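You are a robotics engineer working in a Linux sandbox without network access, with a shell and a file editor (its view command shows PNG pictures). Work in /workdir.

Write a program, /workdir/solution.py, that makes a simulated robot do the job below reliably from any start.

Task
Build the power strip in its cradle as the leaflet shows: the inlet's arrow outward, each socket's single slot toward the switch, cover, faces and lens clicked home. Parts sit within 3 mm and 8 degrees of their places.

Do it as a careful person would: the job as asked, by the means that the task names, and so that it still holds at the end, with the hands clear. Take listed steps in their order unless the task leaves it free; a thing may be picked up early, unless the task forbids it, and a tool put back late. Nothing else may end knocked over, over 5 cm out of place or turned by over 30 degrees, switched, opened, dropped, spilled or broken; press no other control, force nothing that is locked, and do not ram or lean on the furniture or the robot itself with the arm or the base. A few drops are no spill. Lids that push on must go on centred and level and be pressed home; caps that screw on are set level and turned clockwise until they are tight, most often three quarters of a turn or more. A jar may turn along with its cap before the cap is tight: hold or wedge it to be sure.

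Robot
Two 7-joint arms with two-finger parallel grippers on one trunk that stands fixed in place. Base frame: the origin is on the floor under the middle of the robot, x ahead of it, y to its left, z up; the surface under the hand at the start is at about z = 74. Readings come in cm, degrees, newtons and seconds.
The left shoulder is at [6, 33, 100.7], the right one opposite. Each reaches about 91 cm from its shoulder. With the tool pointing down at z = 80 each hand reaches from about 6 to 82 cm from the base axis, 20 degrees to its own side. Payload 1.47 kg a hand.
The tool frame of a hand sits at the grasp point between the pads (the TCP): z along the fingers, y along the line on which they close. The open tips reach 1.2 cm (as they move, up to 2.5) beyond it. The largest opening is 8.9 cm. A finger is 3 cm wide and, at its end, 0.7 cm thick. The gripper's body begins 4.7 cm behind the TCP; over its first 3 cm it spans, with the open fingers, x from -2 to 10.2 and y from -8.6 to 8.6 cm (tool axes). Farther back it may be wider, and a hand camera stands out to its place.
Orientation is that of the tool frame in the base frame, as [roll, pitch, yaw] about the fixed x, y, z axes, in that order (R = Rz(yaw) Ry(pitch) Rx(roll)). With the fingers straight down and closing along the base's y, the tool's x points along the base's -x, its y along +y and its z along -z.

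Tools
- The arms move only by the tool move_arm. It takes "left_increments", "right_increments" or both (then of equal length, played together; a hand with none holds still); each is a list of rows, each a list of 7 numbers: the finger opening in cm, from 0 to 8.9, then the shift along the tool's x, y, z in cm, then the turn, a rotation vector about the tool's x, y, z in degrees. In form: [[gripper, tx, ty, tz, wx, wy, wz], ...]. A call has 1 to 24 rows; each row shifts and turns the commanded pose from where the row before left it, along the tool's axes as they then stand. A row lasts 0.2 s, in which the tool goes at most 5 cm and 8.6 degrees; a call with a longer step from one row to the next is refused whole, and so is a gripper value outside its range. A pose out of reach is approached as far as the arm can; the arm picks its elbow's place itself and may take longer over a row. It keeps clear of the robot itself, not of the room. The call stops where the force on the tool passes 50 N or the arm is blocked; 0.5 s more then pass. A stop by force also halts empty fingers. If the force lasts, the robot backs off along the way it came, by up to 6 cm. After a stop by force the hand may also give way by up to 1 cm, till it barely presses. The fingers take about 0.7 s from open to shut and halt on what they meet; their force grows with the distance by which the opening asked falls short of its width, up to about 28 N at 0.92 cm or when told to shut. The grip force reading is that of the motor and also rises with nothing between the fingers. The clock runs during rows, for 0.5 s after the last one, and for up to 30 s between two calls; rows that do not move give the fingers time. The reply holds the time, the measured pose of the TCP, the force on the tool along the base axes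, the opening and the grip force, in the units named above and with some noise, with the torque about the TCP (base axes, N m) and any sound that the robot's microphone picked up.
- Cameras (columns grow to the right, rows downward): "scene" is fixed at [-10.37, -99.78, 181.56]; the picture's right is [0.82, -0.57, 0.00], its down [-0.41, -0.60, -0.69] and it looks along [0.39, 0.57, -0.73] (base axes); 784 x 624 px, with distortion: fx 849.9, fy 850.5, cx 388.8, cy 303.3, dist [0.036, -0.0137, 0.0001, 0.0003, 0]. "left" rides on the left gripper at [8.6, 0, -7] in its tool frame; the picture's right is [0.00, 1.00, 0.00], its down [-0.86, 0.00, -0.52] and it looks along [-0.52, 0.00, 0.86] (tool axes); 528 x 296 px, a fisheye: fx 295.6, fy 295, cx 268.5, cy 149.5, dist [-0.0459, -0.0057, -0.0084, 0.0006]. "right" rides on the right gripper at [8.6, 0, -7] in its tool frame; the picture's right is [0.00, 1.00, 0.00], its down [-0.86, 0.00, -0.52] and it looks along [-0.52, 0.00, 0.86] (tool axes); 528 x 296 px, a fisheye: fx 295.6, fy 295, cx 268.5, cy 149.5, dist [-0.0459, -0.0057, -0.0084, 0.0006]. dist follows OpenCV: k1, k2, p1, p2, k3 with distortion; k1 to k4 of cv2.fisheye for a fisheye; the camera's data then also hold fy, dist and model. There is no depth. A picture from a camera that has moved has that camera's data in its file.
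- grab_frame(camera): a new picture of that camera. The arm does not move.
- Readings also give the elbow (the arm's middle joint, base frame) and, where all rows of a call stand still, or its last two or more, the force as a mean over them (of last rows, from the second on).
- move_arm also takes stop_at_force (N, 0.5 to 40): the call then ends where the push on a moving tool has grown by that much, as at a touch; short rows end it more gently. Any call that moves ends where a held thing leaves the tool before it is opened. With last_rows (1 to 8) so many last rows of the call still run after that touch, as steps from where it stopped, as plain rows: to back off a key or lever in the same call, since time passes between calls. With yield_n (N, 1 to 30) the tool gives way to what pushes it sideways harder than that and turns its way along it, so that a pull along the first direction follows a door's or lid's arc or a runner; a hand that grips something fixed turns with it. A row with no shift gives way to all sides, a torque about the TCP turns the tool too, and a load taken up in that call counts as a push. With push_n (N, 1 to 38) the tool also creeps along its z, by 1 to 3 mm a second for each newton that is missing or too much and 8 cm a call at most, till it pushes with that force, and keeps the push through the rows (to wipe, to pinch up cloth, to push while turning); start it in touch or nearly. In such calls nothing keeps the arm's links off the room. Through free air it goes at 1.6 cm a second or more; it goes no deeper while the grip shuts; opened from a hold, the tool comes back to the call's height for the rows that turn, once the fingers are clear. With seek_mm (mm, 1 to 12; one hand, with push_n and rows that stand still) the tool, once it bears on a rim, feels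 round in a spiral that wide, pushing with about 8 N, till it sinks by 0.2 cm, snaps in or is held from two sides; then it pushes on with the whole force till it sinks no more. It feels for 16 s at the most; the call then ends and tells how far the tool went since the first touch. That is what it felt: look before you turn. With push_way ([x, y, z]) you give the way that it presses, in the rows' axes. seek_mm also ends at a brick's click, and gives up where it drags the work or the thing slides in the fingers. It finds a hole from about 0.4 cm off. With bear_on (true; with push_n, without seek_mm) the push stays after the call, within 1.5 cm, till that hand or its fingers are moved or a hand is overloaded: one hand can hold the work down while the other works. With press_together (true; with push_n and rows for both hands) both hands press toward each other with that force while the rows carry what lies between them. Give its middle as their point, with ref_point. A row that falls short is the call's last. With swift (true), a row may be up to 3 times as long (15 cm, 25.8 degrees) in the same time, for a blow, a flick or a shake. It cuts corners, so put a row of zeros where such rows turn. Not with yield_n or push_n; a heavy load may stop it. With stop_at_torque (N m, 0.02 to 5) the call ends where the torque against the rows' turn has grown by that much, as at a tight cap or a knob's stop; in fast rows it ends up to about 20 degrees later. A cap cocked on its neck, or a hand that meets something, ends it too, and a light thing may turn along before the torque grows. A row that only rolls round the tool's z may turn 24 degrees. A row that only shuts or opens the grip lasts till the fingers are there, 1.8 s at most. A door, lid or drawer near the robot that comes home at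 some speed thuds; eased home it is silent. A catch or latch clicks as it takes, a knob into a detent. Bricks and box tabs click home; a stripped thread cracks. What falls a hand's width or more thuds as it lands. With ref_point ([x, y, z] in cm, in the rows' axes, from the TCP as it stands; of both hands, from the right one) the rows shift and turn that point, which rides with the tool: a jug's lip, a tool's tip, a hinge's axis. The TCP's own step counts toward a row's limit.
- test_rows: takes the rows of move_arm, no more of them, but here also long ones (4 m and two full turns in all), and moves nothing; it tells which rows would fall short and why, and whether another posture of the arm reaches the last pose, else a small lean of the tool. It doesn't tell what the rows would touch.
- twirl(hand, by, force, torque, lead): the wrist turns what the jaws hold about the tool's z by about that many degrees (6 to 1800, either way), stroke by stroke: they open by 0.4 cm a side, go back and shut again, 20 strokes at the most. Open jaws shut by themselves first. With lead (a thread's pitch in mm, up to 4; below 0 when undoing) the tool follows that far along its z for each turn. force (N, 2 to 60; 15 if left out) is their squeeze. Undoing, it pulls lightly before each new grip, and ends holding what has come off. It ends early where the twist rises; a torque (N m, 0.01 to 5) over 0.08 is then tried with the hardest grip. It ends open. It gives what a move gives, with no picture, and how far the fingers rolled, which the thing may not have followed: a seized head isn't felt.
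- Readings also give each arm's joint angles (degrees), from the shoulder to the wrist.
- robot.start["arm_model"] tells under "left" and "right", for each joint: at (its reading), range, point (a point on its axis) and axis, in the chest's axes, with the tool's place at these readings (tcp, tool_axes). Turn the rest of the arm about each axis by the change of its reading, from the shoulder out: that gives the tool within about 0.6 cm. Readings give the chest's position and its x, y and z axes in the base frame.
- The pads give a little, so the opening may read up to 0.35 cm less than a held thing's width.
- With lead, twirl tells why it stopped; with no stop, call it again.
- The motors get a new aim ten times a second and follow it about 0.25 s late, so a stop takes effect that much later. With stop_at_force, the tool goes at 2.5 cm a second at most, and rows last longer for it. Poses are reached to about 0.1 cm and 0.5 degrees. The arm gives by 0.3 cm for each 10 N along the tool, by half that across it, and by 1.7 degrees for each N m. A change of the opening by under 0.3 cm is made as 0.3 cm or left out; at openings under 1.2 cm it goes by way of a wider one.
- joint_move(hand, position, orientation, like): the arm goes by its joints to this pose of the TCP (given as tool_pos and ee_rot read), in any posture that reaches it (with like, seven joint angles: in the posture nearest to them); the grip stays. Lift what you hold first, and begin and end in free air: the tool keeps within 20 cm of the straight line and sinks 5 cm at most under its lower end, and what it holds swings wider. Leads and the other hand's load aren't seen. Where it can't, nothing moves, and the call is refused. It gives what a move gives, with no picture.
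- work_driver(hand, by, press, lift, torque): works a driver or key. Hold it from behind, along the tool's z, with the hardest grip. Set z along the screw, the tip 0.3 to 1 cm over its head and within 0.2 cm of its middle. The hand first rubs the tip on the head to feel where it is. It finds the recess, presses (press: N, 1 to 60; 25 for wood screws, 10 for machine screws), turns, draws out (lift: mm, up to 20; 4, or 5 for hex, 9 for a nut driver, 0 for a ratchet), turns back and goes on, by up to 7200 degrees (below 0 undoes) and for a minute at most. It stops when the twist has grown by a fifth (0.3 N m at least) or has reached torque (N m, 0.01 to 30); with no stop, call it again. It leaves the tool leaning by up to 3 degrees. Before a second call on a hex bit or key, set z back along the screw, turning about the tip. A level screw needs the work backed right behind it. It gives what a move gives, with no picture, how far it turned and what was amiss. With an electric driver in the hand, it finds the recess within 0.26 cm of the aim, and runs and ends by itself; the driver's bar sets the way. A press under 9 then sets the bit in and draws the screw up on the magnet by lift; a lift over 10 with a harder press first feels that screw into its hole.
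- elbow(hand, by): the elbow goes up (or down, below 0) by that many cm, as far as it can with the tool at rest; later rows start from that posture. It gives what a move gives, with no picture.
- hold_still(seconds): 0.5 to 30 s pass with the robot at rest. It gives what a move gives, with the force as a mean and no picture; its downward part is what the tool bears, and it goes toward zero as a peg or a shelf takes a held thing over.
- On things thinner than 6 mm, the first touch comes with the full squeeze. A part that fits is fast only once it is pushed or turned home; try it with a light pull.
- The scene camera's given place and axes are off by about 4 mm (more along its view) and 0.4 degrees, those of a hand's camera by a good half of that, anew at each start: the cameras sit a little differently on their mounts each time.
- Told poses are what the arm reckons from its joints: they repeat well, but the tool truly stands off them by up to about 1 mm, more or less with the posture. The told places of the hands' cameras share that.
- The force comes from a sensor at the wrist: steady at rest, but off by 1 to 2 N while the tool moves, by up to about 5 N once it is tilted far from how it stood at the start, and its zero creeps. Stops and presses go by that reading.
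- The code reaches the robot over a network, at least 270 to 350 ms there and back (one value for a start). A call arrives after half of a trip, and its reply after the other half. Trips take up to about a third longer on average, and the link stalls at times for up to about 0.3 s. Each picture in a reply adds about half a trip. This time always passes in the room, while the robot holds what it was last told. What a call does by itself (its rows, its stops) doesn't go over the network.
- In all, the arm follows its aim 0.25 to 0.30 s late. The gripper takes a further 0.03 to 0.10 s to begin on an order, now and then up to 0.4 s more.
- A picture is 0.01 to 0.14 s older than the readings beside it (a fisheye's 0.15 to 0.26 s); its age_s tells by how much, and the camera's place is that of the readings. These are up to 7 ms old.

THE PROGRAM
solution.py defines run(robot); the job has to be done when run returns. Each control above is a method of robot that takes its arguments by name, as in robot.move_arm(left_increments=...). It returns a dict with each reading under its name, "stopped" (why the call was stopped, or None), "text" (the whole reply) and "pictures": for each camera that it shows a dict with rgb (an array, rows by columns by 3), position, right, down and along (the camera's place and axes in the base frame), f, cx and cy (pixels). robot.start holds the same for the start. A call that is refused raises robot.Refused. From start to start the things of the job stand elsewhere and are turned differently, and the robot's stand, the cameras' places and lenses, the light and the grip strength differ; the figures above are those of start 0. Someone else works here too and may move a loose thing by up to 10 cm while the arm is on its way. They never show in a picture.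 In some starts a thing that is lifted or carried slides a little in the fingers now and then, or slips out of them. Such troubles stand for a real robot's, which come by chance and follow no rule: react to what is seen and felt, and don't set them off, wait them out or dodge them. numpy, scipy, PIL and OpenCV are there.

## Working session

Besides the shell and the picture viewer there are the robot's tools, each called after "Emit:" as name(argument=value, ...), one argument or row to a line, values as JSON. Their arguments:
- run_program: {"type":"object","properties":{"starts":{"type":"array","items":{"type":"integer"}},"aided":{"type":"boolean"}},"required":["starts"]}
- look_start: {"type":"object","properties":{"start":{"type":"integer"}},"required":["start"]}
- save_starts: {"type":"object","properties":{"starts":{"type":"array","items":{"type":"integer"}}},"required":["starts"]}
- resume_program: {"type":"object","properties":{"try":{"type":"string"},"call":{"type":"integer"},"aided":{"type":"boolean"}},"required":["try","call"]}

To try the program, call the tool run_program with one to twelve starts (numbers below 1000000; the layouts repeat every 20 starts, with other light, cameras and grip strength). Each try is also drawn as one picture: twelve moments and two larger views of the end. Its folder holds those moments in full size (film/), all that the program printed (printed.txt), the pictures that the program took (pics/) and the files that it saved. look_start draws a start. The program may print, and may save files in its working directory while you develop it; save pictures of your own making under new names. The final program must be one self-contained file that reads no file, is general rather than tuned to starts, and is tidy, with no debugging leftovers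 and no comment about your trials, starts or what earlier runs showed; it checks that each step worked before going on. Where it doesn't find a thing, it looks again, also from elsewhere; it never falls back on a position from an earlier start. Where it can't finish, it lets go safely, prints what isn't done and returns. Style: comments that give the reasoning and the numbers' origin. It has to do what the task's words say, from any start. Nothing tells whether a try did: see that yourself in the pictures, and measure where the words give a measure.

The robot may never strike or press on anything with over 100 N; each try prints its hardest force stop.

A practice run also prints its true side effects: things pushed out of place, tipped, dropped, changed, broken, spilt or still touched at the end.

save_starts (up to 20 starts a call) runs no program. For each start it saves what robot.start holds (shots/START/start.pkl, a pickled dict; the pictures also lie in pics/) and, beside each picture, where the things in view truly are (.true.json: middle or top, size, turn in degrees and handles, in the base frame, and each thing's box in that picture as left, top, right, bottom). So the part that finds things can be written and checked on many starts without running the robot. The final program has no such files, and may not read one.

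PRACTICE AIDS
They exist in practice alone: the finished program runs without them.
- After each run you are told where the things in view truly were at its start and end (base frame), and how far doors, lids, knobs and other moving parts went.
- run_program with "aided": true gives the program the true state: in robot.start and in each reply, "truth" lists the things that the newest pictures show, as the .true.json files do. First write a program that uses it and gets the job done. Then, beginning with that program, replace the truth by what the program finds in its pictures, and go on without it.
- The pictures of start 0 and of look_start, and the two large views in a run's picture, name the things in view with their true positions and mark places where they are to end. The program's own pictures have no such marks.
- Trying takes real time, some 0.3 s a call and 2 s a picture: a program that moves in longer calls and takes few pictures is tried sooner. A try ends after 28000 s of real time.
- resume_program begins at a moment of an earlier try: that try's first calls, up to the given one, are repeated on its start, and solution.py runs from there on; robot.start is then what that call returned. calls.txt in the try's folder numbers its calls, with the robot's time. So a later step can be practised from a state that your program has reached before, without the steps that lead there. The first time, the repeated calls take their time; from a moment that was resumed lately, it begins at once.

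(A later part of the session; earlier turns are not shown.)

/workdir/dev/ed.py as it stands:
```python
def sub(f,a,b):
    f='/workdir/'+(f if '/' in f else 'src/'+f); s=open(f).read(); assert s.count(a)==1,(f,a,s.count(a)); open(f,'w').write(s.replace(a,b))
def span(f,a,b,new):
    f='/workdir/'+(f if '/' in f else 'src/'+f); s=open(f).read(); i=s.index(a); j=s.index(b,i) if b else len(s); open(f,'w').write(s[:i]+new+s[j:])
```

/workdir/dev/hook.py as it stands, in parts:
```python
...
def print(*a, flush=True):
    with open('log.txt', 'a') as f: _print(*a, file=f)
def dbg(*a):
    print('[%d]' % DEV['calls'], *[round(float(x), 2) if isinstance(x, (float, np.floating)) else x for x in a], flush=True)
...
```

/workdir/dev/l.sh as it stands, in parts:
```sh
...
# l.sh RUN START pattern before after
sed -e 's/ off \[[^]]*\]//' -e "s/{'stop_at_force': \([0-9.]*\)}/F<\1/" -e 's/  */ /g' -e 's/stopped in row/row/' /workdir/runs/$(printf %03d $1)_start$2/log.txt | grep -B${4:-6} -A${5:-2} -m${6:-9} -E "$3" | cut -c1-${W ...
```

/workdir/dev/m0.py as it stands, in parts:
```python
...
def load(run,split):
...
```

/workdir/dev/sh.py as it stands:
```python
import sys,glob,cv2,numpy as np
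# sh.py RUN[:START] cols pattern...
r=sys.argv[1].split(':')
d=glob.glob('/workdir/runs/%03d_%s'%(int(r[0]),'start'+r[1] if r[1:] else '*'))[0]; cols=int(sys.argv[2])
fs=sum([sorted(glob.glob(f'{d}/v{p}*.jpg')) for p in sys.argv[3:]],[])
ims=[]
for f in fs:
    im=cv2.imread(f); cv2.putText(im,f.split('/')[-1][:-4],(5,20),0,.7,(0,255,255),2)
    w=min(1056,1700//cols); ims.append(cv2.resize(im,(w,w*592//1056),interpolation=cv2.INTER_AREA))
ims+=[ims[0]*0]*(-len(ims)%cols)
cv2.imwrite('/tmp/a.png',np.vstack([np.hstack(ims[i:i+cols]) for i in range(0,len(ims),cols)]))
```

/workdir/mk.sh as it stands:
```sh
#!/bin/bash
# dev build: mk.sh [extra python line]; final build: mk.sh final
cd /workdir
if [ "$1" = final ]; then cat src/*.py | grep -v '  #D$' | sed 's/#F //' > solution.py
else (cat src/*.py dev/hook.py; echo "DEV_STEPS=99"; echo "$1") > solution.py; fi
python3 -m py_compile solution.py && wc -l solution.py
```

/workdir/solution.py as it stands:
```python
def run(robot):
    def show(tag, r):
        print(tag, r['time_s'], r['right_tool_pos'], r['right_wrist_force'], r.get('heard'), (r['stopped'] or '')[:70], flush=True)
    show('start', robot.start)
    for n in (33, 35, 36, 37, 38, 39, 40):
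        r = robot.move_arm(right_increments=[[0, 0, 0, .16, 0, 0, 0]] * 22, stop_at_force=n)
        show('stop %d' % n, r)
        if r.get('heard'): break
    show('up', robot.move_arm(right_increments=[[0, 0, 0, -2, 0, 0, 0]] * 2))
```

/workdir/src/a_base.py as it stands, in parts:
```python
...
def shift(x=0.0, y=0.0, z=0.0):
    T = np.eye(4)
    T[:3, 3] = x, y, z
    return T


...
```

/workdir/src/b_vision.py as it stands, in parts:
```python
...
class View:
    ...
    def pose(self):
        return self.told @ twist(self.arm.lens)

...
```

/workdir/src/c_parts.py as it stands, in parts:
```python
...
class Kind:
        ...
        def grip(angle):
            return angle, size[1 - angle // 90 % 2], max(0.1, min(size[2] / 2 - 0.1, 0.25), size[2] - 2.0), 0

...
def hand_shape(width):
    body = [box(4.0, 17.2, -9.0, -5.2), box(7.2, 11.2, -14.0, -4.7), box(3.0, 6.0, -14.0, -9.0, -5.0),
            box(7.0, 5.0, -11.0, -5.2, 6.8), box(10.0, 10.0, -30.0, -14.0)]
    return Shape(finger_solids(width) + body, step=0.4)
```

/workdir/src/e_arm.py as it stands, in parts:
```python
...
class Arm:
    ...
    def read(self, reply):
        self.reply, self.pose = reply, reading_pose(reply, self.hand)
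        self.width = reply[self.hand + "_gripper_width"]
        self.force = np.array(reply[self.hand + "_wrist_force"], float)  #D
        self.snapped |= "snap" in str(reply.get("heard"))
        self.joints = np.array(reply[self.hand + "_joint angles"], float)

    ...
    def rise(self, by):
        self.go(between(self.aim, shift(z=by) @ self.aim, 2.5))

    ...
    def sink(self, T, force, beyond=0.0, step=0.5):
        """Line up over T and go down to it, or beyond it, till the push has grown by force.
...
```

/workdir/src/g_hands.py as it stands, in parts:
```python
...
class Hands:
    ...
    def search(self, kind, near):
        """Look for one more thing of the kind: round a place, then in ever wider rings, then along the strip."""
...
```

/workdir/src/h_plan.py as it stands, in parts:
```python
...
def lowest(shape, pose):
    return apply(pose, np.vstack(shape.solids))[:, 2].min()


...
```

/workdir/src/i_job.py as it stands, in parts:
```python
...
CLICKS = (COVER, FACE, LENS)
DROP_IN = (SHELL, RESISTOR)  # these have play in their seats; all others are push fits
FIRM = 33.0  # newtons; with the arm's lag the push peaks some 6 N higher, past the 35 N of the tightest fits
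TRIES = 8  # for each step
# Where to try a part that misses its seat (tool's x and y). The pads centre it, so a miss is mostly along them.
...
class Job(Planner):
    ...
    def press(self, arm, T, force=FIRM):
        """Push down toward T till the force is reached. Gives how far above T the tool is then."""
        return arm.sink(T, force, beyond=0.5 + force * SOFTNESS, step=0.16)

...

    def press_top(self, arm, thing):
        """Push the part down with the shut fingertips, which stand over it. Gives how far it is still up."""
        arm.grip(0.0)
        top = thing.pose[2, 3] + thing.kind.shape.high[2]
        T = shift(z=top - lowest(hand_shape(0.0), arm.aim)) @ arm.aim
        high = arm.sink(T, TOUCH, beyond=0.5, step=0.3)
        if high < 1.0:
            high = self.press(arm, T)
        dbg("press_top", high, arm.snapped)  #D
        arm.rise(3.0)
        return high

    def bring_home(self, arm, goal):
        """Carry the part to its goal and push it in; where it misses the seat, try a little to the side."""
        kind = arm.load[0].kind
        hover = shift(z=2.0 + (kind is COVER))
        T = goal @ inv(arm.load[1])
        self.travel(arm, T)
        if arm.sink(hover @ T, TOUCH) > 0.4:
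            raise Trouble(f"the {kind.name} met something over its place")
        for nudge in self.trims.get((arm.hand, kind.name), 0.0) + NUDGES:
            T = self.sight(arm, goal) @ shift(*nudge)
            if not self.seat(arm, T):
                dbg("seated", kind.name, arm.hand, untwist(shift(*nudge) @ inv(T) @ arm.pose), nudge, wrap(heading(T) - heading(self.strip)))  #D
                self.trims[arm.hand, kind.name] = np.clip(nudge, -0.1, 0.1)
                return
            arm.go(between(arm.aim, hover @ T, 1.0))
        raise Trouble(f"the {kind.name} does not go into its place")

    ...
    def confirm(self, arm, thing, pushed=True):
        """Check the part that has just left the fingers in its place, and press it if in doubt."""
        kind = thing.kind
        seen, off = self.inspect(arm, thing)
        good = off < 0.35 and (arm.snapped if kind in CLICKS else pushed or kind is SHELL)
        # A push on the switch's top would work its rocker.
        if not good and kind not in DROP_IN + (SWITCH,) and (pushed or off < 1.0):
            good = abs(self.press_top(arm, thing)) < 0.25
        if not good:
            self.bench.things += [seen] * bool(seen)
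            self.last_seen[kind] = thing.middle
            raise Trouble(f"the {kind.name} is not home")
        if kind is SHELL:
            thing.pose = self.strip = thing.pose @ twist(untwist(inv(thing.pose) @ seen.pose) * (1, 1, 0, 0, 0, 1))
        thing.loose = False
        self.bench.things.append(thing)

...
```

```bash
cd /workdir; cat > dev/z4.py <<'E'
import re,glob,sys,collections,numpy as np
R=collections.defaultdict(list)
for run in sys.argv[1:]:
  for d in sorted(glob.glob('/workdir/runs/%s_*'%run)):
    L=open(d+'/log.txt').read().split('\n'); last=0
    for i,l in enumerate(L):
        if ' held ' in l: last=i
        if '] after ' in l:
            seg=L[last:i+1]; snap=any('snap' in x for x in seg)
            p=[x for x in seg if ' pressed ' in x]; t=[x for x in seg if ' touch ' in x]
            if not p or any('DROPPED' in x for x in seg): continue
            g=lambda x: re.search(r'\] \w+ ([a-z ]+) \[([^]]*)\]',x)
            m=g(p[-1]); h=float(m[2].split()[2]); h0=float(g(t[-1])[2].split()[2])
            a=re.search(r'after \[([^]]*)\] (\S+)',l)
            R[m[1]].append((h0,h,float(a[1].split()[2]),float(a[2]),snap))
for k,v in R.items():
    v=np.array(v); print(k,len(v),'snap',v[:,4].mean().round(2))
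    for n,c in zip(('touch','pressed','seen z','off'),v.T): print('    ',n,np.percentile(c,[0,5,25,50,75,95,100]).round(2))
E
python3 dev/z4.py 021 022 024 025 026; cp runs/026_start22/solution.py /tmp/dev026.py
```

```text
rail 98 snap 0.0
     touch [0.   0.03 0.04 0.06 0.15 0.67 0.97]
     pressed [-0.04  0.01  0.03  0.05  0.07  0.17  0.42]
     seen z [-0.07 -0.05 -0.01  0.02  0.05  0.09  0.32]
     off [0.02 0.03 0.06 0.08 0.09 0.14 0.39]
inlet 47 snap 0.0
     touch [-0.09  0.01  0.04  0.05  0.08  0.44  0.47]
     pressed [-0.11 -0.01  0.02  0.04  0.06  0.08  0.09]
     seen z [-0.09 -0.08 -0.04  0.    0.1   0.27  0.34]
     off [0.04 0.08 0.13 0.16 0.27 0.43 0.56]
switch 53 snap 0.0
     touch [-0.54  0.12  0.48  0.59  0.63  0.66  0.74]
     pressed [-0.64 -0.08  0.02  0.03  0.05  0.06  0.15]
     seen z [-0.48 -0.13 -0.02  0.02  0.04  0.06  0.1 ]
     off [0.04 0.05 0.07 0.08 0.1  0.44 0.86]
contact block 178 snap 0.0
     touch [0.01 0.03 0.05 0.08 0.33 0.4  0.87]
     pressed [-0.18 -0.08  0.02  0.04  0.06  0.14  0.43]
     seen z [-0.1   0.01  0.04  0.07  0.1   0.14  0.21]
     off [0.03 0.05 0.08 0.11 0.14 0.23 0.31]
shutter 172 snap 0.0
     touch [0.   0.1  0.12 0.14 0.16 0.23 0.68]
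     pressed [-0.37 -0.27 -0.18 -0.13 -0.06  0.1   0.79]
     seen z [-0.01  0.05  0.1   0.13  0.18  0.24  0.28]
     off [0.06 0.09 0.14 0.18 0.23 0.27 0.4 ]
cover 35 snap 1.0
     touch [0.14 0.16 0.16 0.18 0.19 0.22 0.25]
     pressed [-0.16 -0.09 -0.04  0.    0.02  0.05  0.05]
     seen z [-0.04 -0.01  0.02  0.02  0.04  0.07  0.07]
     off [0.05 0.07 0.1  0.11 0.14 0.18 0.22]
socket face 156 snap 0.91
     touch [0.14 0.16 0.19 0.21 0.58 0.64 0.77]
     pressed [-0.06 -0.02  0.02  0.04  0.06  0.19  0.42]
     seen z [-0.18 -0.09  0.02  0.04  0.07  0.14  0.56]
     off [0.02 0.04 0.06 0.09 0.14 0.32 0.94]
lens 42 snap 0.83
     touch [-0.07 -0.01  0.09  0.12  0.52  0.63  0.68]
     pressed [-0.33 -0.21 -0.15 -0.09 -0.03  0.02  0.28]
     seen z [-0.2  -0.08 -0.03 -0.01 -0.    0.01  0.08]
     off [0.03 0.04 0.06 0.07 0.09 0.18 0.3 ]
```

```bash
cd /workdir; f=$(ls shots/*/pics/*scene.true.json | head -1); python3 -c "
import json,sys
d=json.load(open('$f')); print(type(d), len(d))
t=d if isinstance(d,list) else d.get('things',d)
for x in t:
    if 'shutter' in str(x) or 'cradle' in str(x): print(x)
" | cut -c1-500 | head -4; python3 dev/sh.py 26:5 2 270 274 278; cp /tmp/a.png /tmp/b.png; python3 - <<'E'
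import pickle,glob
for s,calls in ((5,(274,278,279,280)),(3,range(300,310)),(22,range(303,305))):
    with open('/workdir/runs/026_start%d/log.pkl'%s,'rb') as f:
        while True:
            try: r=pickle.load(f)
            except EOFError: break
            if r['call'] in calls and r['tag']!='strip': print(s,r['call'],r['tag'],[(u['centre'],u['yaw'],u['tilt']) for u in r['truth'] if 'shutter' in u['name'] and u['centre'][2]>75.5])
E
```

```text
<class 'dict'> 2
{'name': 'safety shutter', 'centre': [48.5, 39.6, 74.6], 'size': [1.4, 2.0, 1.2], 'yaw': -105.0, 'tilt': 0, 'foot_top_z': [74.0, 75.2], 'box': [240, 138, 251, 148]}
{'name': 'safety shutter', 'centre': [67.7, 25.3, 74.6], 'size': [1.4, 2.0, 1.2], 'yaw': 52.0, 'tilt': 0, 'foot_top_z': [74.0, 75.2], 'box': [353, 141, 363, 150]}
{'name': 'safety shutter', 'centre': [43.1, 24.2, 74.6], 'size': [1.4, 2.0, 1.2], 'yaw': 93.0, 'tilt': 0, 'foot_top_z': [74.0, 75.2], 'box': [252, 185, 264, 196]}
5 274 after [([41.9, -16.7, 77.7], 85.0, 68)]
5 279 trouble [([41.9, -16.2, 77.7], 88.0, 19)]
3 301 after [([42.1, -16.2, 77.7], 83.0, 11), ([41.8, -21.3, 77.5], 91.0, 0), ([41.9, -26.5, 77.5], -90.0, 0)]
3 306 trouble [([42.1, -16.1, 77.7], 84.0, 10), ([41.8, -21.3, 77.5], 91.0, 0), ([41.9, -26.5, 77.5], -90.0, 0)]
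3 309 note [([42.1, -16.1, 77.7], 84.0, 10), ([41.8, -21.3, 77.5], 91.0, 0), ([41.9, -26.5, 77.5], -90.0, 0)]
3 309 close [([42.1, -16.1, 77.7], 84.0, 10), ([41.8, -21.3, 77.5], 91.0, 0), ([41.9, -26.5, 77.5], -90.0, 0)]
22 304 after [([51.9, -26.4, 77.5], -90.0, 0), ([51.8, -16.1, 77.5], -89.0, 0), ([51.9, -21.3, 77.5], -90.0, 0)]
```

View /tmp/b.png

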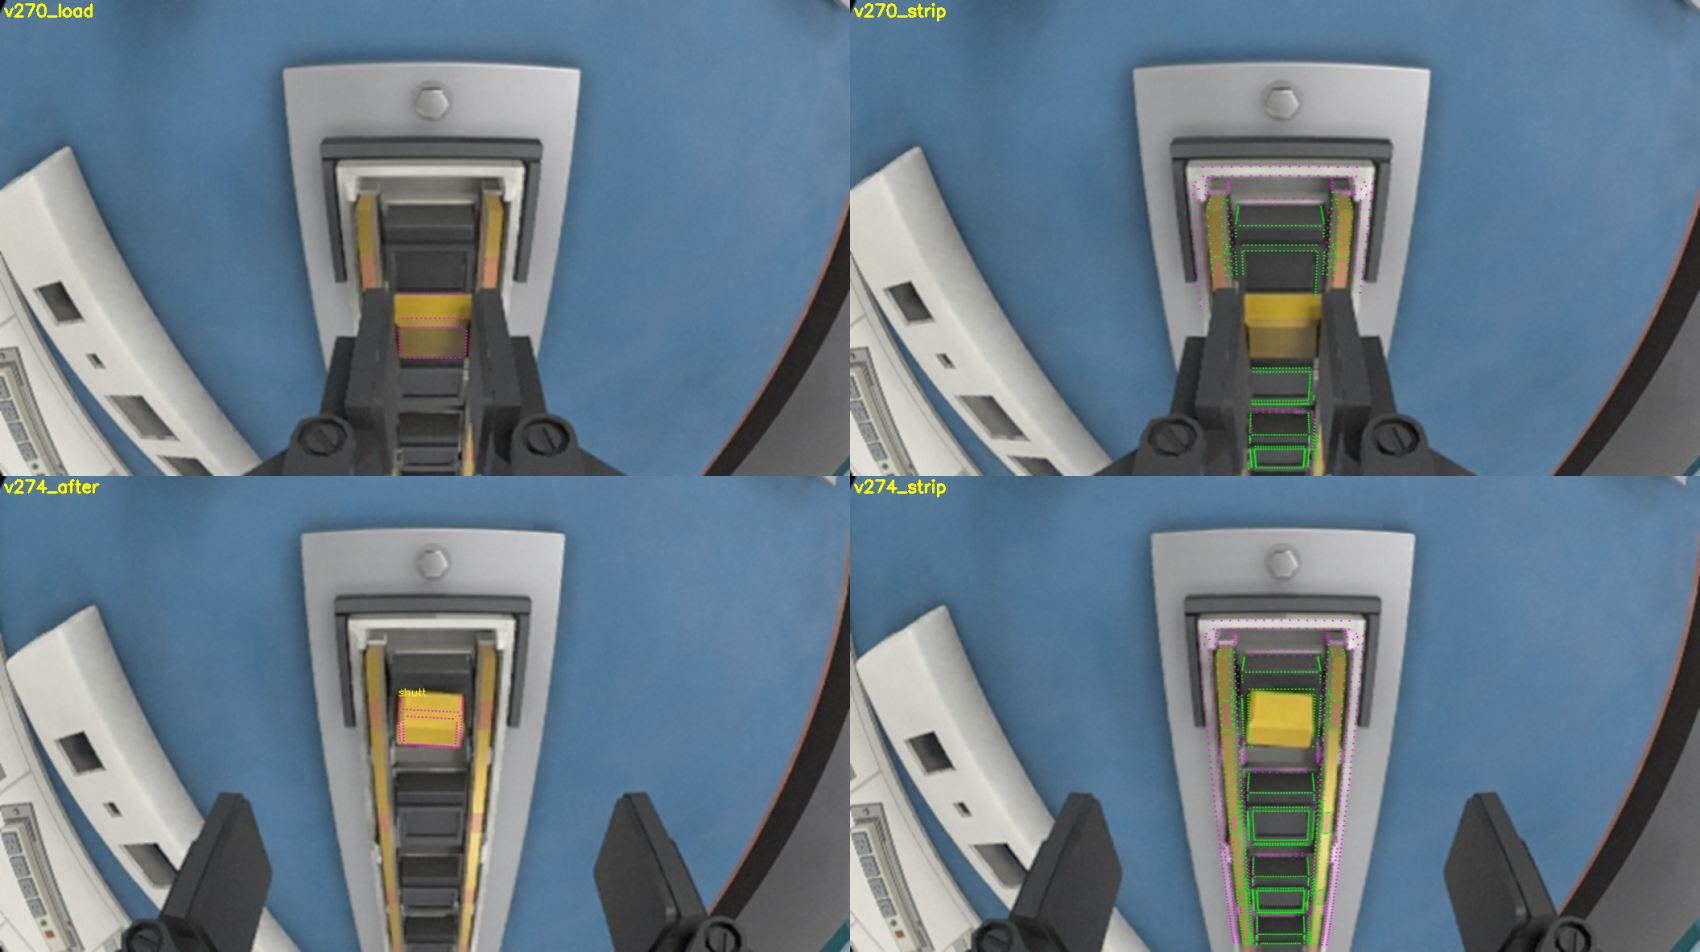

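```bash
cd /workdir; grep -H "touch shutter" runs/02[12456]_*/log.txt | awk '{s=$0; sub(/.*touch shutter \[/,"",s); sub(/\].*/,"",s); n=split(s,a," "); if (a[3]>0.25) print $1, s}' | sed 's/runs.//; s/.log.txt//' | grep -v "026_start[15]:" | tr '\n' ';'; python3 - <<'E'
import pickle,glob
for d in sorted(glob.glob('/workdir/runs/02[456]_*')):
    last=None; clicks=None
    with open(d+'/log.pkl','rb') as f:
        while True:
            try: r=pickle.load(f)
            except EOFError: break
            if r['tag']=='after' and r['things'][0][0]=='shutter': last=r
    if last: print(d[-11:],[(u['name'],u['tilt']) for u in last['truth'] if u['centre'][2]>75.6 and u.get('tilt',0)>1 and 'leaf' not in u['name']], sum('shutter' in u['name'] and u['centre'][2]>77 for u in last['truth']),end='; ')
E
```

```text
022_start45:[301] -0.02 -0.1   0.28;024_start0:[393]  0.02 -0.    0.3 ;024_start3:[593]  0.   -0.05  0.32;026_start22:[319]  0.07 -0.05  0.26;026_start3:[265] -0.02 -0.06  0.26;026_start7:[303]  0.07 -0.03  1.54;026_start7:[306]  0.04 -0.03  1.31;026_start7:[309] -0.05 -0.05  1.3 ;026_start7:[312]  0.1  -0.06  1.3 ;026_start7:[315]  0.07 -0.08  1.29;026_start7:[318] 0.06 0.01 1.3 ;026_start7:[321]  0.1  -0.07  1.31;026_start7:[324]  0.02 -0.05  1.28;026_start7:[327]  0.01 -0.02  1.3 ;026_start7:[330]  0.06 -0.08  1.28;026_start7:[333]  0.03 -0.05  1.29;026_start7:[336]  0.03 -0.05  1.28;026_start7:[383] -0.05 -0.05  1.32;026_start7:[386]  0.06 -0.05  1.32;026_start7:[389]  0.07 -0.1   1.33;026_start7:[392] -0.02 -0.04  1.31;026_start7:[395]  0.08 -0.08  1.3 ;026_start7:[398]  0.1  -0.01  1.3 ;026_start7:[401]  0.05 -0.01  1.28;026_start7:[404]  0.03 -0.11  1.31;026_start7:[407]  0.1  -0.    1.32;026_start7:[410]  0.07 -0.01  1.3 ;026_start7:[413]  0.05 -0.08  1.3 ;026_start7:[416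] 0.08 0.01 1.31;026_start7:[465] 0.07 0.01 1.21;026_start7:[468]  0.06 -0.05  1.2 ;026_start7:[472]  0.16 -0.1   1.2 ;026_start7:[476]  0.07 -0.02  1.19;026_start7:[480]  0.05 -0.02  1.2 ;026_start7:[484]  0.05 -0.1   1.18;026_start7:[488]  0.04 -0.01  1.16;026_start7:[492] -0.01 -0.07  1.17;026_start7:[496]  0.05 -0.07  1.17;026_start7:[500]  0.08 -0.12  1.2 ;026_start7:[504]  0.04 -0.06  1.17;026_start7:[508]  0.11 -0.04  1.16;026_start7:[555] -0.02 -0.06  0.81;026_start7:[559]  0.06 -0.04  0.82;026_start7:[563]  0.12 -0.02  0.68;026_start7:[585] 0.04 0.03 0.26;/024_start0 [] 4; /024_start1 [] 2; 024_start10 [] 4; 024_start11 [] 4; /024_start2 [] 4; /024_start3 [] 4; /024_start6 [] 2; /024_start8 [] 3; /024_start9 [] 4; 025_start12 [('sleeved resistor', 45)] 4; 025_start13 [('sleeved resistor', 45)] 4; 025_start15 [('sleeved resistor', 45)] 4; 025_start16 [] 4; 025_start17 [('sleeved resistor', 90)] 4; 025_start18 [('sleeved resistor', 90)] 4; 025_start27 [('sleeved resistor', 135)] 4; /026_start1 [] 4; 026_start22 [] 4; /026_start3 [] 4; /026_start5 [('safety shutter', 68)] 1; /026_start7 [] 4; /026_start9 [('safety shutter', 90)] 4; 
```

```bash
cd /workdir; f() { sed 's/ J \[[^]]*\] / /; s/{.stop_at_force.: /{/; s/stopped in row/row/; s/ hand): F//' | cut -c1-170; }; awk '/STATE step 19/,0' runs/025_start12/log.txt | grep -v "^    \.\|Trying" | f | tail -52; echo; for p in 021_start25 021_start28 022_start32 022_start45; do awk '/STATE step 19/,0' runs/$p/log.txt | grep "touch\|pressed\|after\|press_top" | f; done
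```

```text
[803] touch lens [ 0.05  0.04 -0.01] [ 0.19 -0.23  0.24] [-0.3 -0.6  0.7]
[804] pressed lens [ 0.08  0.07 -0.07] [ 0.19 -0.23  0.24] [-0.3 -0.9  1.1]
[804] seated lens right [ 0.15  0.05  0.09 -0.06  0.28 -0.25] [0. 0.] -29.86
[808] strip [ 0.06 -0.13 -0.04] 0.67
[808] after [ 0.02  0.02 -0.2   5.55 -1.19 -0.27] 0.3 0.46
[811] press_top 0.63 False
[812] TROUBLE the lens is not home 
[813] TROUBLE no hand can get at the lens 
[834] elbow [-13.9 -32.2 -13.8 130.3  -7.3  81.3   7.3] [0.1  0.13 0.  ] None
[843] elbow [-19.4 -31.3  -9.7 130.2  -5.   80.9   5.2] [ 0.02 -0.02  0.  ] None
[846] stray (array([51.63,  3.58, 79.58]), np.float64(78.23700026663617), np.float64(141.25369635487746), [np.float64(0.7227549768653941)])
[846] PLAN toppled lens set down right [51.66  3.56 79.65] yaw 53.89 lean -20.0 1.65 2.55 [40.    0.   74.04]
[849] close toppled lens [51.6   3.53 79.65] 144.6 0.62
[851] bottom [ 0.03 -0.03  0.  ] -2.69 0.61
[852] held 1.76 [ 0.07 -0.01 -0.    1.16  0.3   2.9 ]
[855] set down toppled lens -0.12 [-0.8 -1.2  1.5]
[863] elbow [-11.  -33.  -16.1 130.6  -8.5  81.2   8.6] [ 0.04  0.01 -0.05] None
[881] IDENTIFY 4 ['toppled lens 0 -168: 50', 'toppled lens 0 -165: 49', 'toppled lens 0 8: -11']
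[881] PLAN toppled lens set down right [40.11 -0.04 74.8 ] yaw -167.52 lean -0.0 1.51 3.31 [40.   -8.   74.04]
[884] close toppled lens [40.17  0.05 74.8 ] -169.81 0.71
[886] bottom [-0.01 -0.02 -0.  ] -1.91 0.7
[887] held 1.48 [-0.07 -0.   -0.01  0.2  -0.1   2.02]
[890] set down toppled lens -0.01 [-0.6 -0.6  0.7]
[893] PLAN toppled lens tip right [40.  -8.  74.8] yaw -85.22 lean -13.0 1.51 3.31 [40.51 -0.53 74.66]
[896] close toppled lens [40.18 -7.4  74.8 ] 65.84 0.42
[896] PLAN toppled lens tip right [40.18 -7.4  74.8 ] yaw 65.84 lean -13.0 1.51 3.31 [40.51 -0.53 74.66]
[914] IDENTIFY 4 ['toppled lens 0 -86: 57', 'toppled lens 0 89: 1', 'lens 147: -9']
[914] PLAN toppled lens tip right [40.04 -8.08 74.8 ] yaw -85.79 lean -13.0 1.51 3.31 [40.51 -0.53 74.66]
[917] close toppled lens [40.02 -7.93 74.8 ] -85.89 0.82
[919] bottom [-0.02  0.02 -0.  ] -1.69 0.71
[920] held 1.48 [ 0.04 -0.   -0.08  0.6  -0.2   1.73]
[923] set down toppled lens 0.12 [-0.8 -0.4  0.2]
[931] elbow [-20.6 -31.6  -8.7 130.3  -4.4  80.9   4.7] [ 0.04  0.09 -0.06] None
[942] elbow [ 56.3  12.2 -16.6 128.2  21.3  40.4  82.2] [-0.02 -0.04  0.05] None
[947] elbow [ -0.6 -35.  -23.5 130.5 -13.2  82.5  13.8] [ 0.05 -0.16 -0.02] None
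[951] IDENTIFY 4 ['lens -7: 59', 'lens 13: 58', 'toppled lens 0 55: -10']
[951] PLAN lens insert right [39.96  0.19 74.76] yaw -7.25 lean -0.0 1.5 3.3 [51.74  3.48 78.33]
[954] close lens [39.9   0.16 74.76] -7.69 0.89
[956] bottom [0.01 0.02 0.  ] -0.08 0.73
[957] held 1.48 [ 0.04 -0.01 -0.02  0.2   0.4   0.37]
[962] load [-0.06  0.   -0.01 -0.    0.    0.    0.01] 0.71 [-0.06  0.   -0.02 -0.    0.45  0.    0.  ] 0.72 across -0.06
[962] strip [ 0.1  -0.08 -0.19] 0.63
[963] touch lens [-0.01  0.    0.6 ] [0.2  0.   0.39] [-0.3 -0.7 -0.4]
[964] pressed lens [0.   0.02 0.56] [0.2  0.   0.39] [-0.2 -0.5 -0.6]
[966] load [-0.01  0.   -0.   -0.    0.    0.    0.  ] 0.71 [-0.01  0.    0.01 -0.    0.14  0.    0.  ] 0.71 across -0.01
[966] strip [ 0.1  -0.05 -0.1 ] 0.67
[967] touch lens [-0.02  0.03  0.11] [ 0.2  -0.1   0.29] [ 0.8 -0.4 -0.1]
[968] pressed lens [ 0.02 -0.03 -0.06] [ 0.2  -0.2   0.29] [ 0.4 -1.2  0.3]
[968] seated lens right [-0.1   0.    0.06  0.2   0.2  -0.29] [-0.1  0. ] -90.1
[972] strip [-0.03 -0.09  0.06] 0.69
[972] after [ 0.01 -0.03 -0.    0.8  -0.61  0.02] 0.05 0.83
The strip is built.

[589] touch lens [-0.01 -0.    0.12] [0.1  0.4  0.12] [-0.4  0.7  0.3]
[590] pressed lens [ 0.02  0.07 -0.01] [0.1  0.2  0.12] [-0.7  0.6  1.4]
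[594] after [ 0.01 -0.    0.07 -0.87  0.3  -0.04] 0.08 0.8
[597] press_top 0.21 True
[500] touch lens [0.06 0.01 0.58] [-0.    0.02  0.3 ] [ 0.5 -0.2  0.1]
[501] pressed lens [ 0.08  0.06 -0.05] [-0.    0.02  0.2 ] [ 0.1 -0.3  2. ]
[505] after [0.01 0.   0.08 0.58 0.24 0.17] 0.09 0.79
[508] press_top 0.24 True
[449] touch lens [ 0.07 -0.02  0.68] [ 0.1  -0.01 -0.14] [-1.   2.1 -0.2]
    .450 r 22 {33.0} [51.82  3.41 81.47] off [ 0.03  0.1   2.75 -0.1  -0.31 -0.24] F [-1.1  1.7  1. ] w 1.48 row 12 (right hand): the force on the tool passed its limit a
[450] pressed lens [ 0.03  0.1  -0.06] [-0.1  -0.31 -0.24] [-1.1  1.7  1. ]
[454] after [ 0.   -0.01 -0.05 -1.5  -0.03  0.1 ] 0.08 0.85
[457] press_top 0.22 True
[441] touch lens [-0.06 -0.05  0.68] [ 0.02  0.3  -0.14] [ 0.1 -0.1 -0.2]
[442] pressed lens [ 0.03  0.58 -0.24] [ 0.52 -0.3   0.26] [-1.2 -0.6  0.6]
[446] after [ 0.01  0.02  0.    0.79 -0.51  0.06] 0.03 0.82
[449] press_top 0.24 True
```

```bash
cd /workdir; cat > /tmp/e.py <<'E'
exec(open('/workdir/dev/ed.py').read())
sub('i_job.py','''FIRM = 33.0  # newtons; with the arm's lag the push peaks some 6 N higher, past the 35 N of the tightest fits
''','''FIRM = 33.0  # newtons; leaves room under the 50 N stop for the jolt when a part slides in
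HARD = 40.0  # for a catch that has not yet taken: the tightest need about 35
''')
span('i_job.py','    def press_top(self, arm, thing):','    def bring_home','''    def press_top(self, arm, thing):
        """Push the part down with the shut fingertips, which stand over it. Gives whether it is home.

        A part that rests on its catches is only 0.15 cm up, so for those the snap is what counts.
        """
        arm.grip(0.0)
        top = thing.pose[2, 3] + thing.kind.shape.high[2]
        T = shift(z=top - lowest(hand_shape(0.0), arm.aim)) @ arm.aim
        high = arm.sink(T, TOUCH, beyond=0.5, step=0.3)
        for force in (HARD, HARD) if thing.kind in CLICKS else (FIRM,):
            if -0.4 < high < 0.8 and not arm.snapped:
                high = self.press(arm, T, force)
        dbg("press_top", high, arm.snapped)  #D
        arm.rise(3.0)
        return arm.snapped and abs(high) < 0.4 if thing.kind in CLICKS else abs(high) < 0.25

''')
span('i_job.py','        # A push on the switch','            self.last_seen[kind] = thing.middle','''        # A push on the switch's top would work its rocker, and one on a part that fell askew would jam it.
        if not good and kind not in DROP_IN + (SWITCH,) and (pushed or off < 0.45):
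            good = self.press_top(arm, thing)
        if not good:  # one picture does not tell how a small part lies there, so that is searched for
            self.bench.things += [seen] * bool(seen and kind.long)
''')
E
python3 /tmp/e.py; sed -n '/def confirm(self/,/def set_down/p' src/i_job.py; ./mk.sh 'DEV_DROP=lambda rng,step,seed: -1 if step>2 and (step+seed)%3==0 else None'
```

```text
    def confirm(self, arm, thing, pushed=True):
        """Check the part that has just left the fingers in its place, and press it if in doubt."""
        kind = thing.kind
        seen, off = self.inspect(arm, thing)
        good = off < 0.35 and (arm.snapped if kind in CLICKS else pushed or kind is SHELL)
        # A push on the switch's top would work its rocker, and one on a part that fell askew would jam it.
        if not good and kind not in DROP_IN + (SWITCH,) and (pushed or off < 0.45):
            good = self.press_top(arm, thing)
        if not good:  # one picture does not tell how a small part lies there, so that is searched for
            self.bench.things += [seen] * bool(seen and kind.long)
            self.last_seen[kind] = thing.middle
            raise Trouble(f"the {kind.name} is not home")
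        if kind is SHELL:
            thing.pose = self.strip = thing.pose @ twist(untwist(inv(thing.pose) @ seen.pose) * (1, 1, 0, 0, 0, 1))
        thing.loose = False
        self.bench.things.append(thing)

    def set_down(self, arm, goal):
2302 solution.py
```

Emit:
run_program(
  starts=[1,5,7,9,14,22,26,25],
  aided=true,
)

```text
start 1: the program ran to its end; ended at 1005 s after 489 calls; force stops 0; side effects: none; picture: runs/029_start1/film.png
truly, at the start (base frame, cm): lower shell middle [36.4, -7.9, 74.9], turned -85.0 degrees; contact rail middle [44.1, -31.0, 75.2], turned 2.0 degrees; contact rail middle [44.3, -34.8, 75.2], turned 2.0 degrees; mains inlet middle [28.9, 1.9, 75.5], turned 2.0 degrees; rocker switch middle [58.2, 24.8, 76.2], turned -121.0 degrees; sleeved resistor middle [29.4, 40.7, 74.5], turned 41.0 degrees; contact block middle [34.1, 22.4, 75.0], turned 169.0 degrees; safety shutter middle [29.2, 20.1, 74.6], turned -179.0 degrees; contact block middle [60.6, 36.6, 75.0], turned 26.0 degrees; safety shutter middle [37.6, 32.3, 74.6], turned -66.0 degrees; contact block middle [64.1, 29.8, 75.0], turned -28.0 degrees; safety shutter middle [38.9, 42.3, 74.6], turned 113.0 degrees; contact block middle [40.5, 20.6, 75.0], turned -63.0 degrees; safety shutter middle [46.8, 20.3, 74.6], turned -148.0 degrees; strip cover middle [57.1, -1.5, 75.5], turned 92.0 degrees; socket face middle [52.0, -40.3, 74.7], turned -113.0 degrees
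truly, at the end (base frame, cm): lower shell middle [46.8, -3.4, 75.7], turned -90.0 degrees; contact rail middle [48.7, -8.4, 75.9], turned -90.0 degrees; contact rail middle [44.9, -8.4, 75.9], turned -90.0 degrees; rocker switch middle [46.8, 6.8, 77.3], turned -90.0 degrees; sleeved resistor middle [46.7, 3.4, 76.4], turned 90.0 degrees; contact block middle [46.8, -6.1, 76.1], turned 90.0 degrees; safety shutter middle [46.8, -11.2, 77.5], turned -90.0 degrees; contact block middle [46.8, -0.8, 76.1], turned 90.0 degrees; safety shutter middle [46.8, -6.1, 77.5], turned -89.0 degrees; contact block middle [46.8, -16.5, 76.1], turned -90.0 degrees; safety shutter middle [46.9, -16.4, 77.5], turned 90.0 degrees; contact block middle [46.8, -11.3, 76.1], turned -90.0 degrees; safety shutter middle [46.8, -0.9, 77.5], turned -90.0 degrees; strip cover middle [46.8, -3.4, 77.5], turned -90.0 degrees; socket face middle [46.8, -0.8, 79.1], turned -90.0 degrees; socket face middle [46.8, -6.0, 79.1], turned -90.0 degrees
real 1554 cpu 73 steps 20 []

start 5: the program ran to its end; ended at 1309 s after 537 calls; force stops 0; side effects: none; picture: runs/029_start5/film.png
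truly, at the start (base frame, cm): lower shell middle [29.8, -7.1, 74.9], turned -92.0 degrees; contact rail middle [42.9, -41.6, 75.2], turned -12.0 degrees; contact rail middle [42.1, -45.3, 75.2], turned -12.0 degrees; mains inlet middle [55.7, 46.2, 75.5], turned 153.0 degrees; rocker switch middle [35.7, 43.0, 76.2], turned -104.0 degrees; sleeved resistor middle [46.9, 26.0, 74.5], turned -167.0 degrees; contact block middle [23.1, 4.5, 75.0], turned 110.0 degrees; safety shutter middle [35.4, 21.5, 74.6], turned 95.0 degrees; contact block middle [38.4, 26.4, 75.0], turned -4.0 degrees; safety shutter middle [41.4, 20.3, 74.6], turned -33.0 degrees; contact block middle [52.1, 28.6, 75.0], turned -11.0 degrees; safety shutter middle [28.3, 27.6, 74.6], turned 120.0 degrees; contact block middle [29.8, 33.9, 75.0], turned -109.0 degrees; safety shutter middle [47.9, 34.7, 74.6], turned 169.0 degrees; strip cover middle [56.1, -4.3, 75.5], turned 103.0 degrees; socket face middle [30.6, -54.2, 74.7], turned -179.0 degrees
truly, at the end (base frame, cm): lower shell middle [41.8, -3.5, 75.7], turned -90.0 degrees; contact rail middle [40.0, -8.4, 75.9], turned 90.0 degrees; contact rail middle [43.8, -8.5, 75.9], turned 90.0 degrees; mains inlet middle [41.9, 10.8, 76.6], turned -90.0 degrees; rocker switch middle [41.9, 6.7, 77.3], turned -90.0 degrees; sleeved resistor middle [41.8, 3.4, 76.4], turned -90.0 degrees; contact block middle [41.9, -0.9, 76.1], turned -90.0 degrees; safety shutter middle [41.8, -16.5, 77.5], turned 90.0 degrees; contact block middle [41.9, -6.1, 76.1], turned 90.0 degrees; safety shutter middle [41.8, -11.3, 77.5], turned -90.0 degrees; contact block middle [41.8, -11.3, 76.1], turned -90.0 degrees; safety shutter middle [28.3, 27.6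, 74.6], turned 120.0 degrees; contact block middle [41.8, -16.5, 76.1], turned -90.0 degrees; safety shutter middle [42.2, -8.7, 76.2], turned -180.0 degrees; strip cover middle [56.1, -4.3, 75.5], turned 103.0 degrees; socket face middle [30.6, -54.2, 74.7], turned -179.0 degrees
real 1847 cpu 230 steps 12 []

start 7: the program ran to its end; ended at 1297 s after 633 calls; force stops 0; side effects: none; picture: runs/029_start7/film.png
truly, at the start (base frame, cm): lower shell middle [30.6, -9.9, 74.9], turned -89.0 degrees; contact rail middle [44.2, -43.2, 75.2], turned 1.0 degrees; contact rail middle [44.3, -47.0, 75.2], turned 1.0 degrees; mains inlet middle [28.9, 9.8, 75.5], turned 64.0 degrees; rocker switch middle [26.4, 39.5, 76.2], turned -175.0 degrees; sleeved resistor middle [55.9, 25.4, 74.5], turned 159.0 degrees; contact block middle [40.3, 43.0, 75.0], turned 160.0 degrees; safety shutter middle [38.7, 35.9, 74.6], turned -118.0 degrees; contact block middle [56.1, 38.7, 75.0], turned -140.0 degrees; safety shutter middle [69.9, 24.2, 74.6], turned -28.0 degrees; contact block middle [50.1, 22.5, 75.0], turned -78.0 degrees; safety shutter middle [52.9, 10.5, 74.6], turned 163.0 degrees; contact block middle [62.3, 13.5, 75.0], turned -169.0 degrees; safety shutter middle [53.3, 17.6, 74.6], turned 125.0 degrees; strip cover middle [50.8, -11.0, 75.5], turned 94.0 degrees; socket face middle [35.4, -55.2, 74.7], turned -8.0 degrees
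truly, at the end (base frame, cm): lower shell middle [41.8, -3.4, 75.7], turned -90.0 degrees; contact rail middle [43.7, -8.4, 75.9], turned -90.0 degrees; contact rail middle [39.9, -8.4, 75.9], turned -90.0 degrees; rocker switch middle [41.8, 6.8, 77.3], turned 90.0 degrees; sleeved resistor middle [41.8, 3.3, 76.4], turned 90.0 degrees; contact block middle [41.8, -16.4, 76.1], turned 90.0 degrees; safety shutter middle [41.8, -16.5, 77.5], turned -90.0 degrees; safety shutter middle [41.9, -11.2, 77.5], turned -90.0 degrees; contact block middle [41.8, -11.2, 76.1], turned -90.0 degrees; strip cover middle [41.8, -3.4, 77.5], turned -90.0 degrees; socket face middle [41.8, -16.4, 79.1], turned -90.0 degrees; socket face middle [41.8, -6.0, 79.1], turned -90.0 degrees; socket face middle [41.8, -0.8, 79.1], turned -90.0 degrees; socket face middle [41.8, -11.2, 79.1], turned -90.0 degrees; lamp lens middle [41.8, 3.4, 79.2], turned 42.0 degrees; rail stand middle [44.3, -45.1, 74.5], turned -89.0 degrees
real 1912 cpu 98 steps 20 []

start 9: the program ran to its end; ended at 1264 s after 573 calls; force stops 1, the hardest at 50 N; side effects: none; picture: runs/029_start9/film.png
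truly, at the start (base frame, cm): lower shell middle [36.5, -21.0, 74.9], turned -92.0 degrees; contact rail middle [48.8, -55.6, 75.2], turned -7.0 degrees; contact rail middle [48.3, -59.3, 75.2], turned -7.0 degrees; mains inlet middle [34.7, 21.7, 75.5], turned 15.0 degrees; rocker switch middle [43.5, 15.8, 76.2], turned -90.0 degrees; sleeved resistor middle [44.3, 8.4, 74.5], turned 101.0 degrees; contact block middle [30.3, 5.0, 75.0], turned 26.0 degrees; safety shutter middle [59.7, 21.4, 74.6], turned 47.0 degrees; contact block middle [52.7, 4.0, 75.0], turned -169.0 degrees; safety shutter middle [57.9, 5.4, 74.6], turned -60.0 degrees; contact block middle [33.9, 0.0, 75.0], turned 14.0 degrees; safety shutter middle [53.3, 9.5, 74.6], turned 8.0 degrees; contact block middle [34.1, 14.8, 75.0], turned -154.0 degrees; safety shutter middle [66.5, 27.4, 74.6], turned -79.0 degrees; strip cover middle [59.8, -15.9, 75.5], turned -92.0 degrees; socket face middle [62.2, -39.7, 74.7], turned 13.0 degrees
truly, at the end (base frame, cm): lower shell middle [46.8, -18.4, 75.7], turned -90.0 degrees; contact rail middle [48.7, -23.4, 75.9], turned 90.0 degrees; contact rail middle [44.9, -23.4, 75.9], turned 90.0 degrees; mains inlet middle [46.9, -4.2, 76.6], turned -90.0 degrees; rocker switch middle [46.9, -8.2, 77.3], turned 90.0 degrees; sleeved resistor middle [46.8, -11.6, 76.4], turned 90.0 degrees; contact block middle [46.8, -26.2, 76.1], turned 90.0 degrees; safety shutter middle [46.9, -15.8, 77.5], turned 90.0 degrees; contact block middle [46.8, -21.0, 76.1], turned 90.0 degrees; safety shutter middle [46.8, -26.2, 77.5], turned -91.0 degrees; contact block middle [46.8, -31.4, 76.1], turned 90.0 degrees; safety shutter middle [46.8, -31.5, 77.5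], turned -89.0 degrees; contact block middle [46.9, -15.8, 76.1], turned -90.0 degrees; safety shutter middle [46.8, -21.0, 77.5], turned -90.0 degrees; strip cover middle [46.8, -18.4, 77.5], turned -90.0 degrees; socket face middle [46.8, -26.2, 79.1], turned -90.0 degrees
real 1857 cpu 96 steps 20 []

start 14: the program ran to its end; ended at 2235 s after 1009 calls; force stops 0; side effects: none; picture: runs/029_start14/film.png
truly, at the start (base frame, cm): lower shell middle [32.2, -6.2, 74.9], turned -80.0 degrees; contact rail middle [56.3, -51.0, 75.2], turned 11.0 degrees; contact rail middle [57.0, -54.7, 75.2], turned 11.0 degrees; mains inlet middle [36.7, 14.7, 75.5], turned -169.0 degrees; rocker switch middle [29.8, 13.9, 76.2], turned 85.0 degrees; sleeved resistor middle [40.6, 27.6, 74.5], turned -19.0 degrees; contact block middle [63.1, 11.3, 75.0], turned -18.0 degrees; safety shutter middle [36.7, 21.4, 74.6], turned 16.0 degrees; contact block middle [57.7, 11.8, 75.0], turned 89.0 degrees; safety shutter middle [48.7, 41.0, 74.6], turned -125.0 degrees; contact block middle [39.7, 35.6, 75.0], turned -27.0 degrees; safety shutter middle [48.2, 18.4, 74.6], turned 86.0 degrees; contact block middle [52.6, 15.7, 75.0], turned -93.0 degrees; safety shutter middle [68.4, 24.1, 74.6], turned -91.0 degrees; strip cover middle [58.5, -17.0, 75.5], turned 89.0 degrees; socket face middle [33.6, -33.5, 74.7], turned 123.0 degrees
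truly, at the end (base frame, cm): lower shell middle [46.8, -8.5, 75.7], turned -90.0 degrees; mains inlet middle [46.8, 5.7, 76.6], turned -90.0 degrees; rocker switch middle [46.8, 1.8, 77.3], turned -90.0 degrees; strip cover middle [46.8, -8.5, 77.5], turned -90.0 degrees; socket face middle [46.8, -16.3, 79.1], turned -90.0 degrees; socket face middle [46.8, -5.9, 79.1], turned -90.0 degrees; socket face middle [46.8, -11.1, 79.1], turned -90.0 degrees; socket face middle [46.8, -21.5, 79.1], turned -90.0 degrees; lamp lens middle [46.8, -1.7, 79.2], turned 179.0 degrees; rail stand middle [56.7, -52.8, 74.5], turned -79.0 degrees
real 2964 cpu 200 steps 20 []

start 22: the program ran to its end; ended at 1621 s after 738 calls; force stops 0; side effects: none; picture: runs/029_start22/film.png
truly, at the start (base frame, cm): lower shell middle [39.1, -7.8, 74.9], turned -98.0 degrees; contact rail middle [58.1, -39.6, 75.2], turned 0.0 degrees; contact rail middle [58.1, -43.4, 75.2], turned 0.0 degrees; mains inlet middle [55.2, 16.8, 75.5], turned 118.0 degrees; rocker switch middle [31.2, -9.0, 76.2], turned 176.0 degrees; sleeved resistor middle [60.3, 26.5, 74.5], turned -128.0 degrees; contact block middle [44.7, 28.0, 75.0], turned 40.0 degrees; safety shutter middle [31.4, 5.0, 74.6], turned 110.0 degrees; contact block middle [65.9, 13.9, 75.0], turned 44.0 degrees; safety shutter middle [76.9, 14.9, 74.6], turned 32.0 degrees; contact block middle [40.7, 15.2, 75.0], turned 75.0 degrees; safety shutter middle [53.4, 25.0, 74.6], turned -41.0 degrees; contact block middle [46.6, 18.0, 75.0], turned 171.0 degrees; safety shutter middle [79.7, 22.9, 74.6], turned -152.0 degrees; strip cover middle [63.8, -10.9, 75.5], turned -96.0 degrees; socket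 face middle [33.8, -36.5, 74.7], turned 110.0 degrees
truly, at the end (base frame, cm): lower shell middle [51.8, -13.4, 75.7], turned -90.0 degrees; rocker switch middle [51.8, -3.2, 77.3], turned -90.0 degrees; contact block middle [51.8, -10.8, 76.1], turned 90.0 degrees; strip cover middle [51.8, -13.4, 77.5], turned -90.0 degrees; socket face middle [51.8, -26.4, 79.1], turned -90.0 degrees; socket face middle [51.8, -16.0, 79.1], turned -90.0 degrees; socket face middle [51.8, -21.2, 79.1], turned -90.0 degrees; socket face middle [51.8, -10.8, 79.1], turned -90.0 degrees; lamp lens middle [51.8, -6.6, 79.2], turned 87.0 degrees; rail stand middle [58.1, -41.5, 74.5], turned -90.0 degrees
real 2347 cpu 166 steps 20 []

start 26: the program ran to its end; ended at 1492 s after 673 calls; force stops 0; side effects: none; picture: runs/029_start26/film.png
truly, at the start (base frame, cm): lower shell middle [49.8, -8.0, 74.9], turned -90.0 degrees; contact rail middle [58.8, -41.0, 75.2], turned 0.0 degrees; contact rail middle [58.8, -44.8, 75.2], turned 0.0 degrees; mains inlet middle [55.2, 20.8, 75.5], turned 43.0 degrees; rocker switch middle [59.4, 35.8, 76.2], turned 142.0 degrees; sleeved resistor middle [85.9, 44.4, 74.5], turned 166.0 degrees; contact block middle [73.6, 13.7, 75.0], turned -157.0 degrees; safety shutter middle [80.2, 34.5, 74.6], turned 78.0 degrees; contact block middle [44.3, 38.3, 75.0], turned 154.0 degrees; safety shutter middle [66.6, 22.0, 74.6], turned -75.0 degrees; contact block middle [57.5, 45.6, 75.0], turned 148.0 degrees; safety shutter middle [74.4, 24.5, 74.6], turned -11.0 degrees; contact block middle [79.0, 10.3, 75.0], turned 105.0 degrees; safety shutter middle [70.1, 30.6, 74.6], turned -158.0 degrees; strip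 cover middle [73.9, -9.5, 75.5], turned 88.0 degrees; socket face middle [46.8, -29.1, 74.7], turned 89.0 degrees
truly, at the end (base frame, cm): lower shell middle [61.8, -3.4, 75.7], turned -90.0 degrees; contact rail middle [63.8, -8.4, 75.9], turned -90.0 degrees; contact rail middle [59.9, -8.4, 75.9], turned -90.0 degrees; mains inlet middle [61.8, 10.8, 76.6], turned -90.0 degrees; rocker switch middle [61.9, 6.8, 77.3], turned 90.0 degrees; sleeved resistor middle [61.9, 3.4, 76.4], turned 90.0 degrees; contact block middle [61.8, -6.0, 76.1], turned -90.0 degrees; safety shutter middle [61.9, -0.9, 77.5], turned 90.0 degrees; contact block middle [61.9, -16.4, 76.1], turned 90.0 degrees; safety shutter middle [61.9, -11.3, 77.5], turned -90.0 degrees; contact block middle [61.9, -11.2, 76.1], turned 90.0 degrees; safety shutter middle [61.8, -6.0, 77.5], turned -90.0 degrees; contact block middle [61.9, -0.8, 76.1], turned 90.0 degrees; safety shutter middle [61.9, -16.4, 77.5], turned 90.0 degrees; strip cover middle [61.8, -3.4, 77.5], turned -90.0 degrees; socket face middle [61.8, -6.0, 79.1], turned -90.0 degrees
real 2138 cpu 113 steps 20 []

start 25: the program ran to its end; ended at 1655 s after 738 calls; force stops 0; side effects: none; picture: runs/029_start25/film.png
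truly, at the start (base frame, cm): lower shell middle [29.8, -7.1, 74.9], turned -92.0 degrees; contact rail middle [42.9, -41.6, 75.2], turned -12.0 degrees; contact rail middle [42.1, -45.3, 75.2], turned -12.0 degrees; mains inlet middle [55.7, 46.2, 75.5], turned 153.0 degrees; rocker switch middle [35.7, 43.0, 76.2], turned -104.0 degrees; sleeved resistor middle [46.9, 26.0, 74.5], turned -167.0 degrees; contact block middle [23.1, 4.5, 75.0], turned 110.0 degrees; safety shutter middle [35.4, 21.5, 74.6], turned 95.0 degrees; contact block middle [38.4, 26.4, 75.0], turned -4.0 degrees; safety shutter middle [41.4, 20.3, 74.6], turned -33.0 degrees; contact block middle [52.1, 28.6, 75.0], turned -11.0 degrees; safety shutter middle [28.3, 27.6, 74.6], turned 120.0 degrees; contact block middle [29.8, 33.9, 75.0], turned -109.0 degrees; safety shutter middle [47.9, 34.7, 74.6], turned 169.0 degrees; strip cover middle [56.1, -4.3, 75.5], turned 103.0 degrees; socket face middle [30.6, -54.2, 74.7], turned -179.0 degrees
truly, at the end (base frame, cm): lower shell middle [41.8, -3.4, 75.7], turned -90.0 degrees; rocker switch middle [41.8, 6.8, 77.3], turned -91.0 degrees; strip cover middle [41.8, -3.4, 77.5], turned -90.0 degrees; socket face middle [41.8, -0.8, 79.1], turned -90.0 degrees; socket face middle [41.8, -16.4, 79.1], turned -90.0 degrees; socket face middle [41.8, -11.2, 79.1], turned -90.0 degrees; socket face middle [41.8, -6.0, 79.1], turned -90.0 degrees; lamp lens middle [41.8, 3.4, 79.2], turned -118.0 degrees; rail stand middle [42.5, -43.4, 74.5], turned -102.0 degrees
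real 2287 cpu 164 steps 20 []
```

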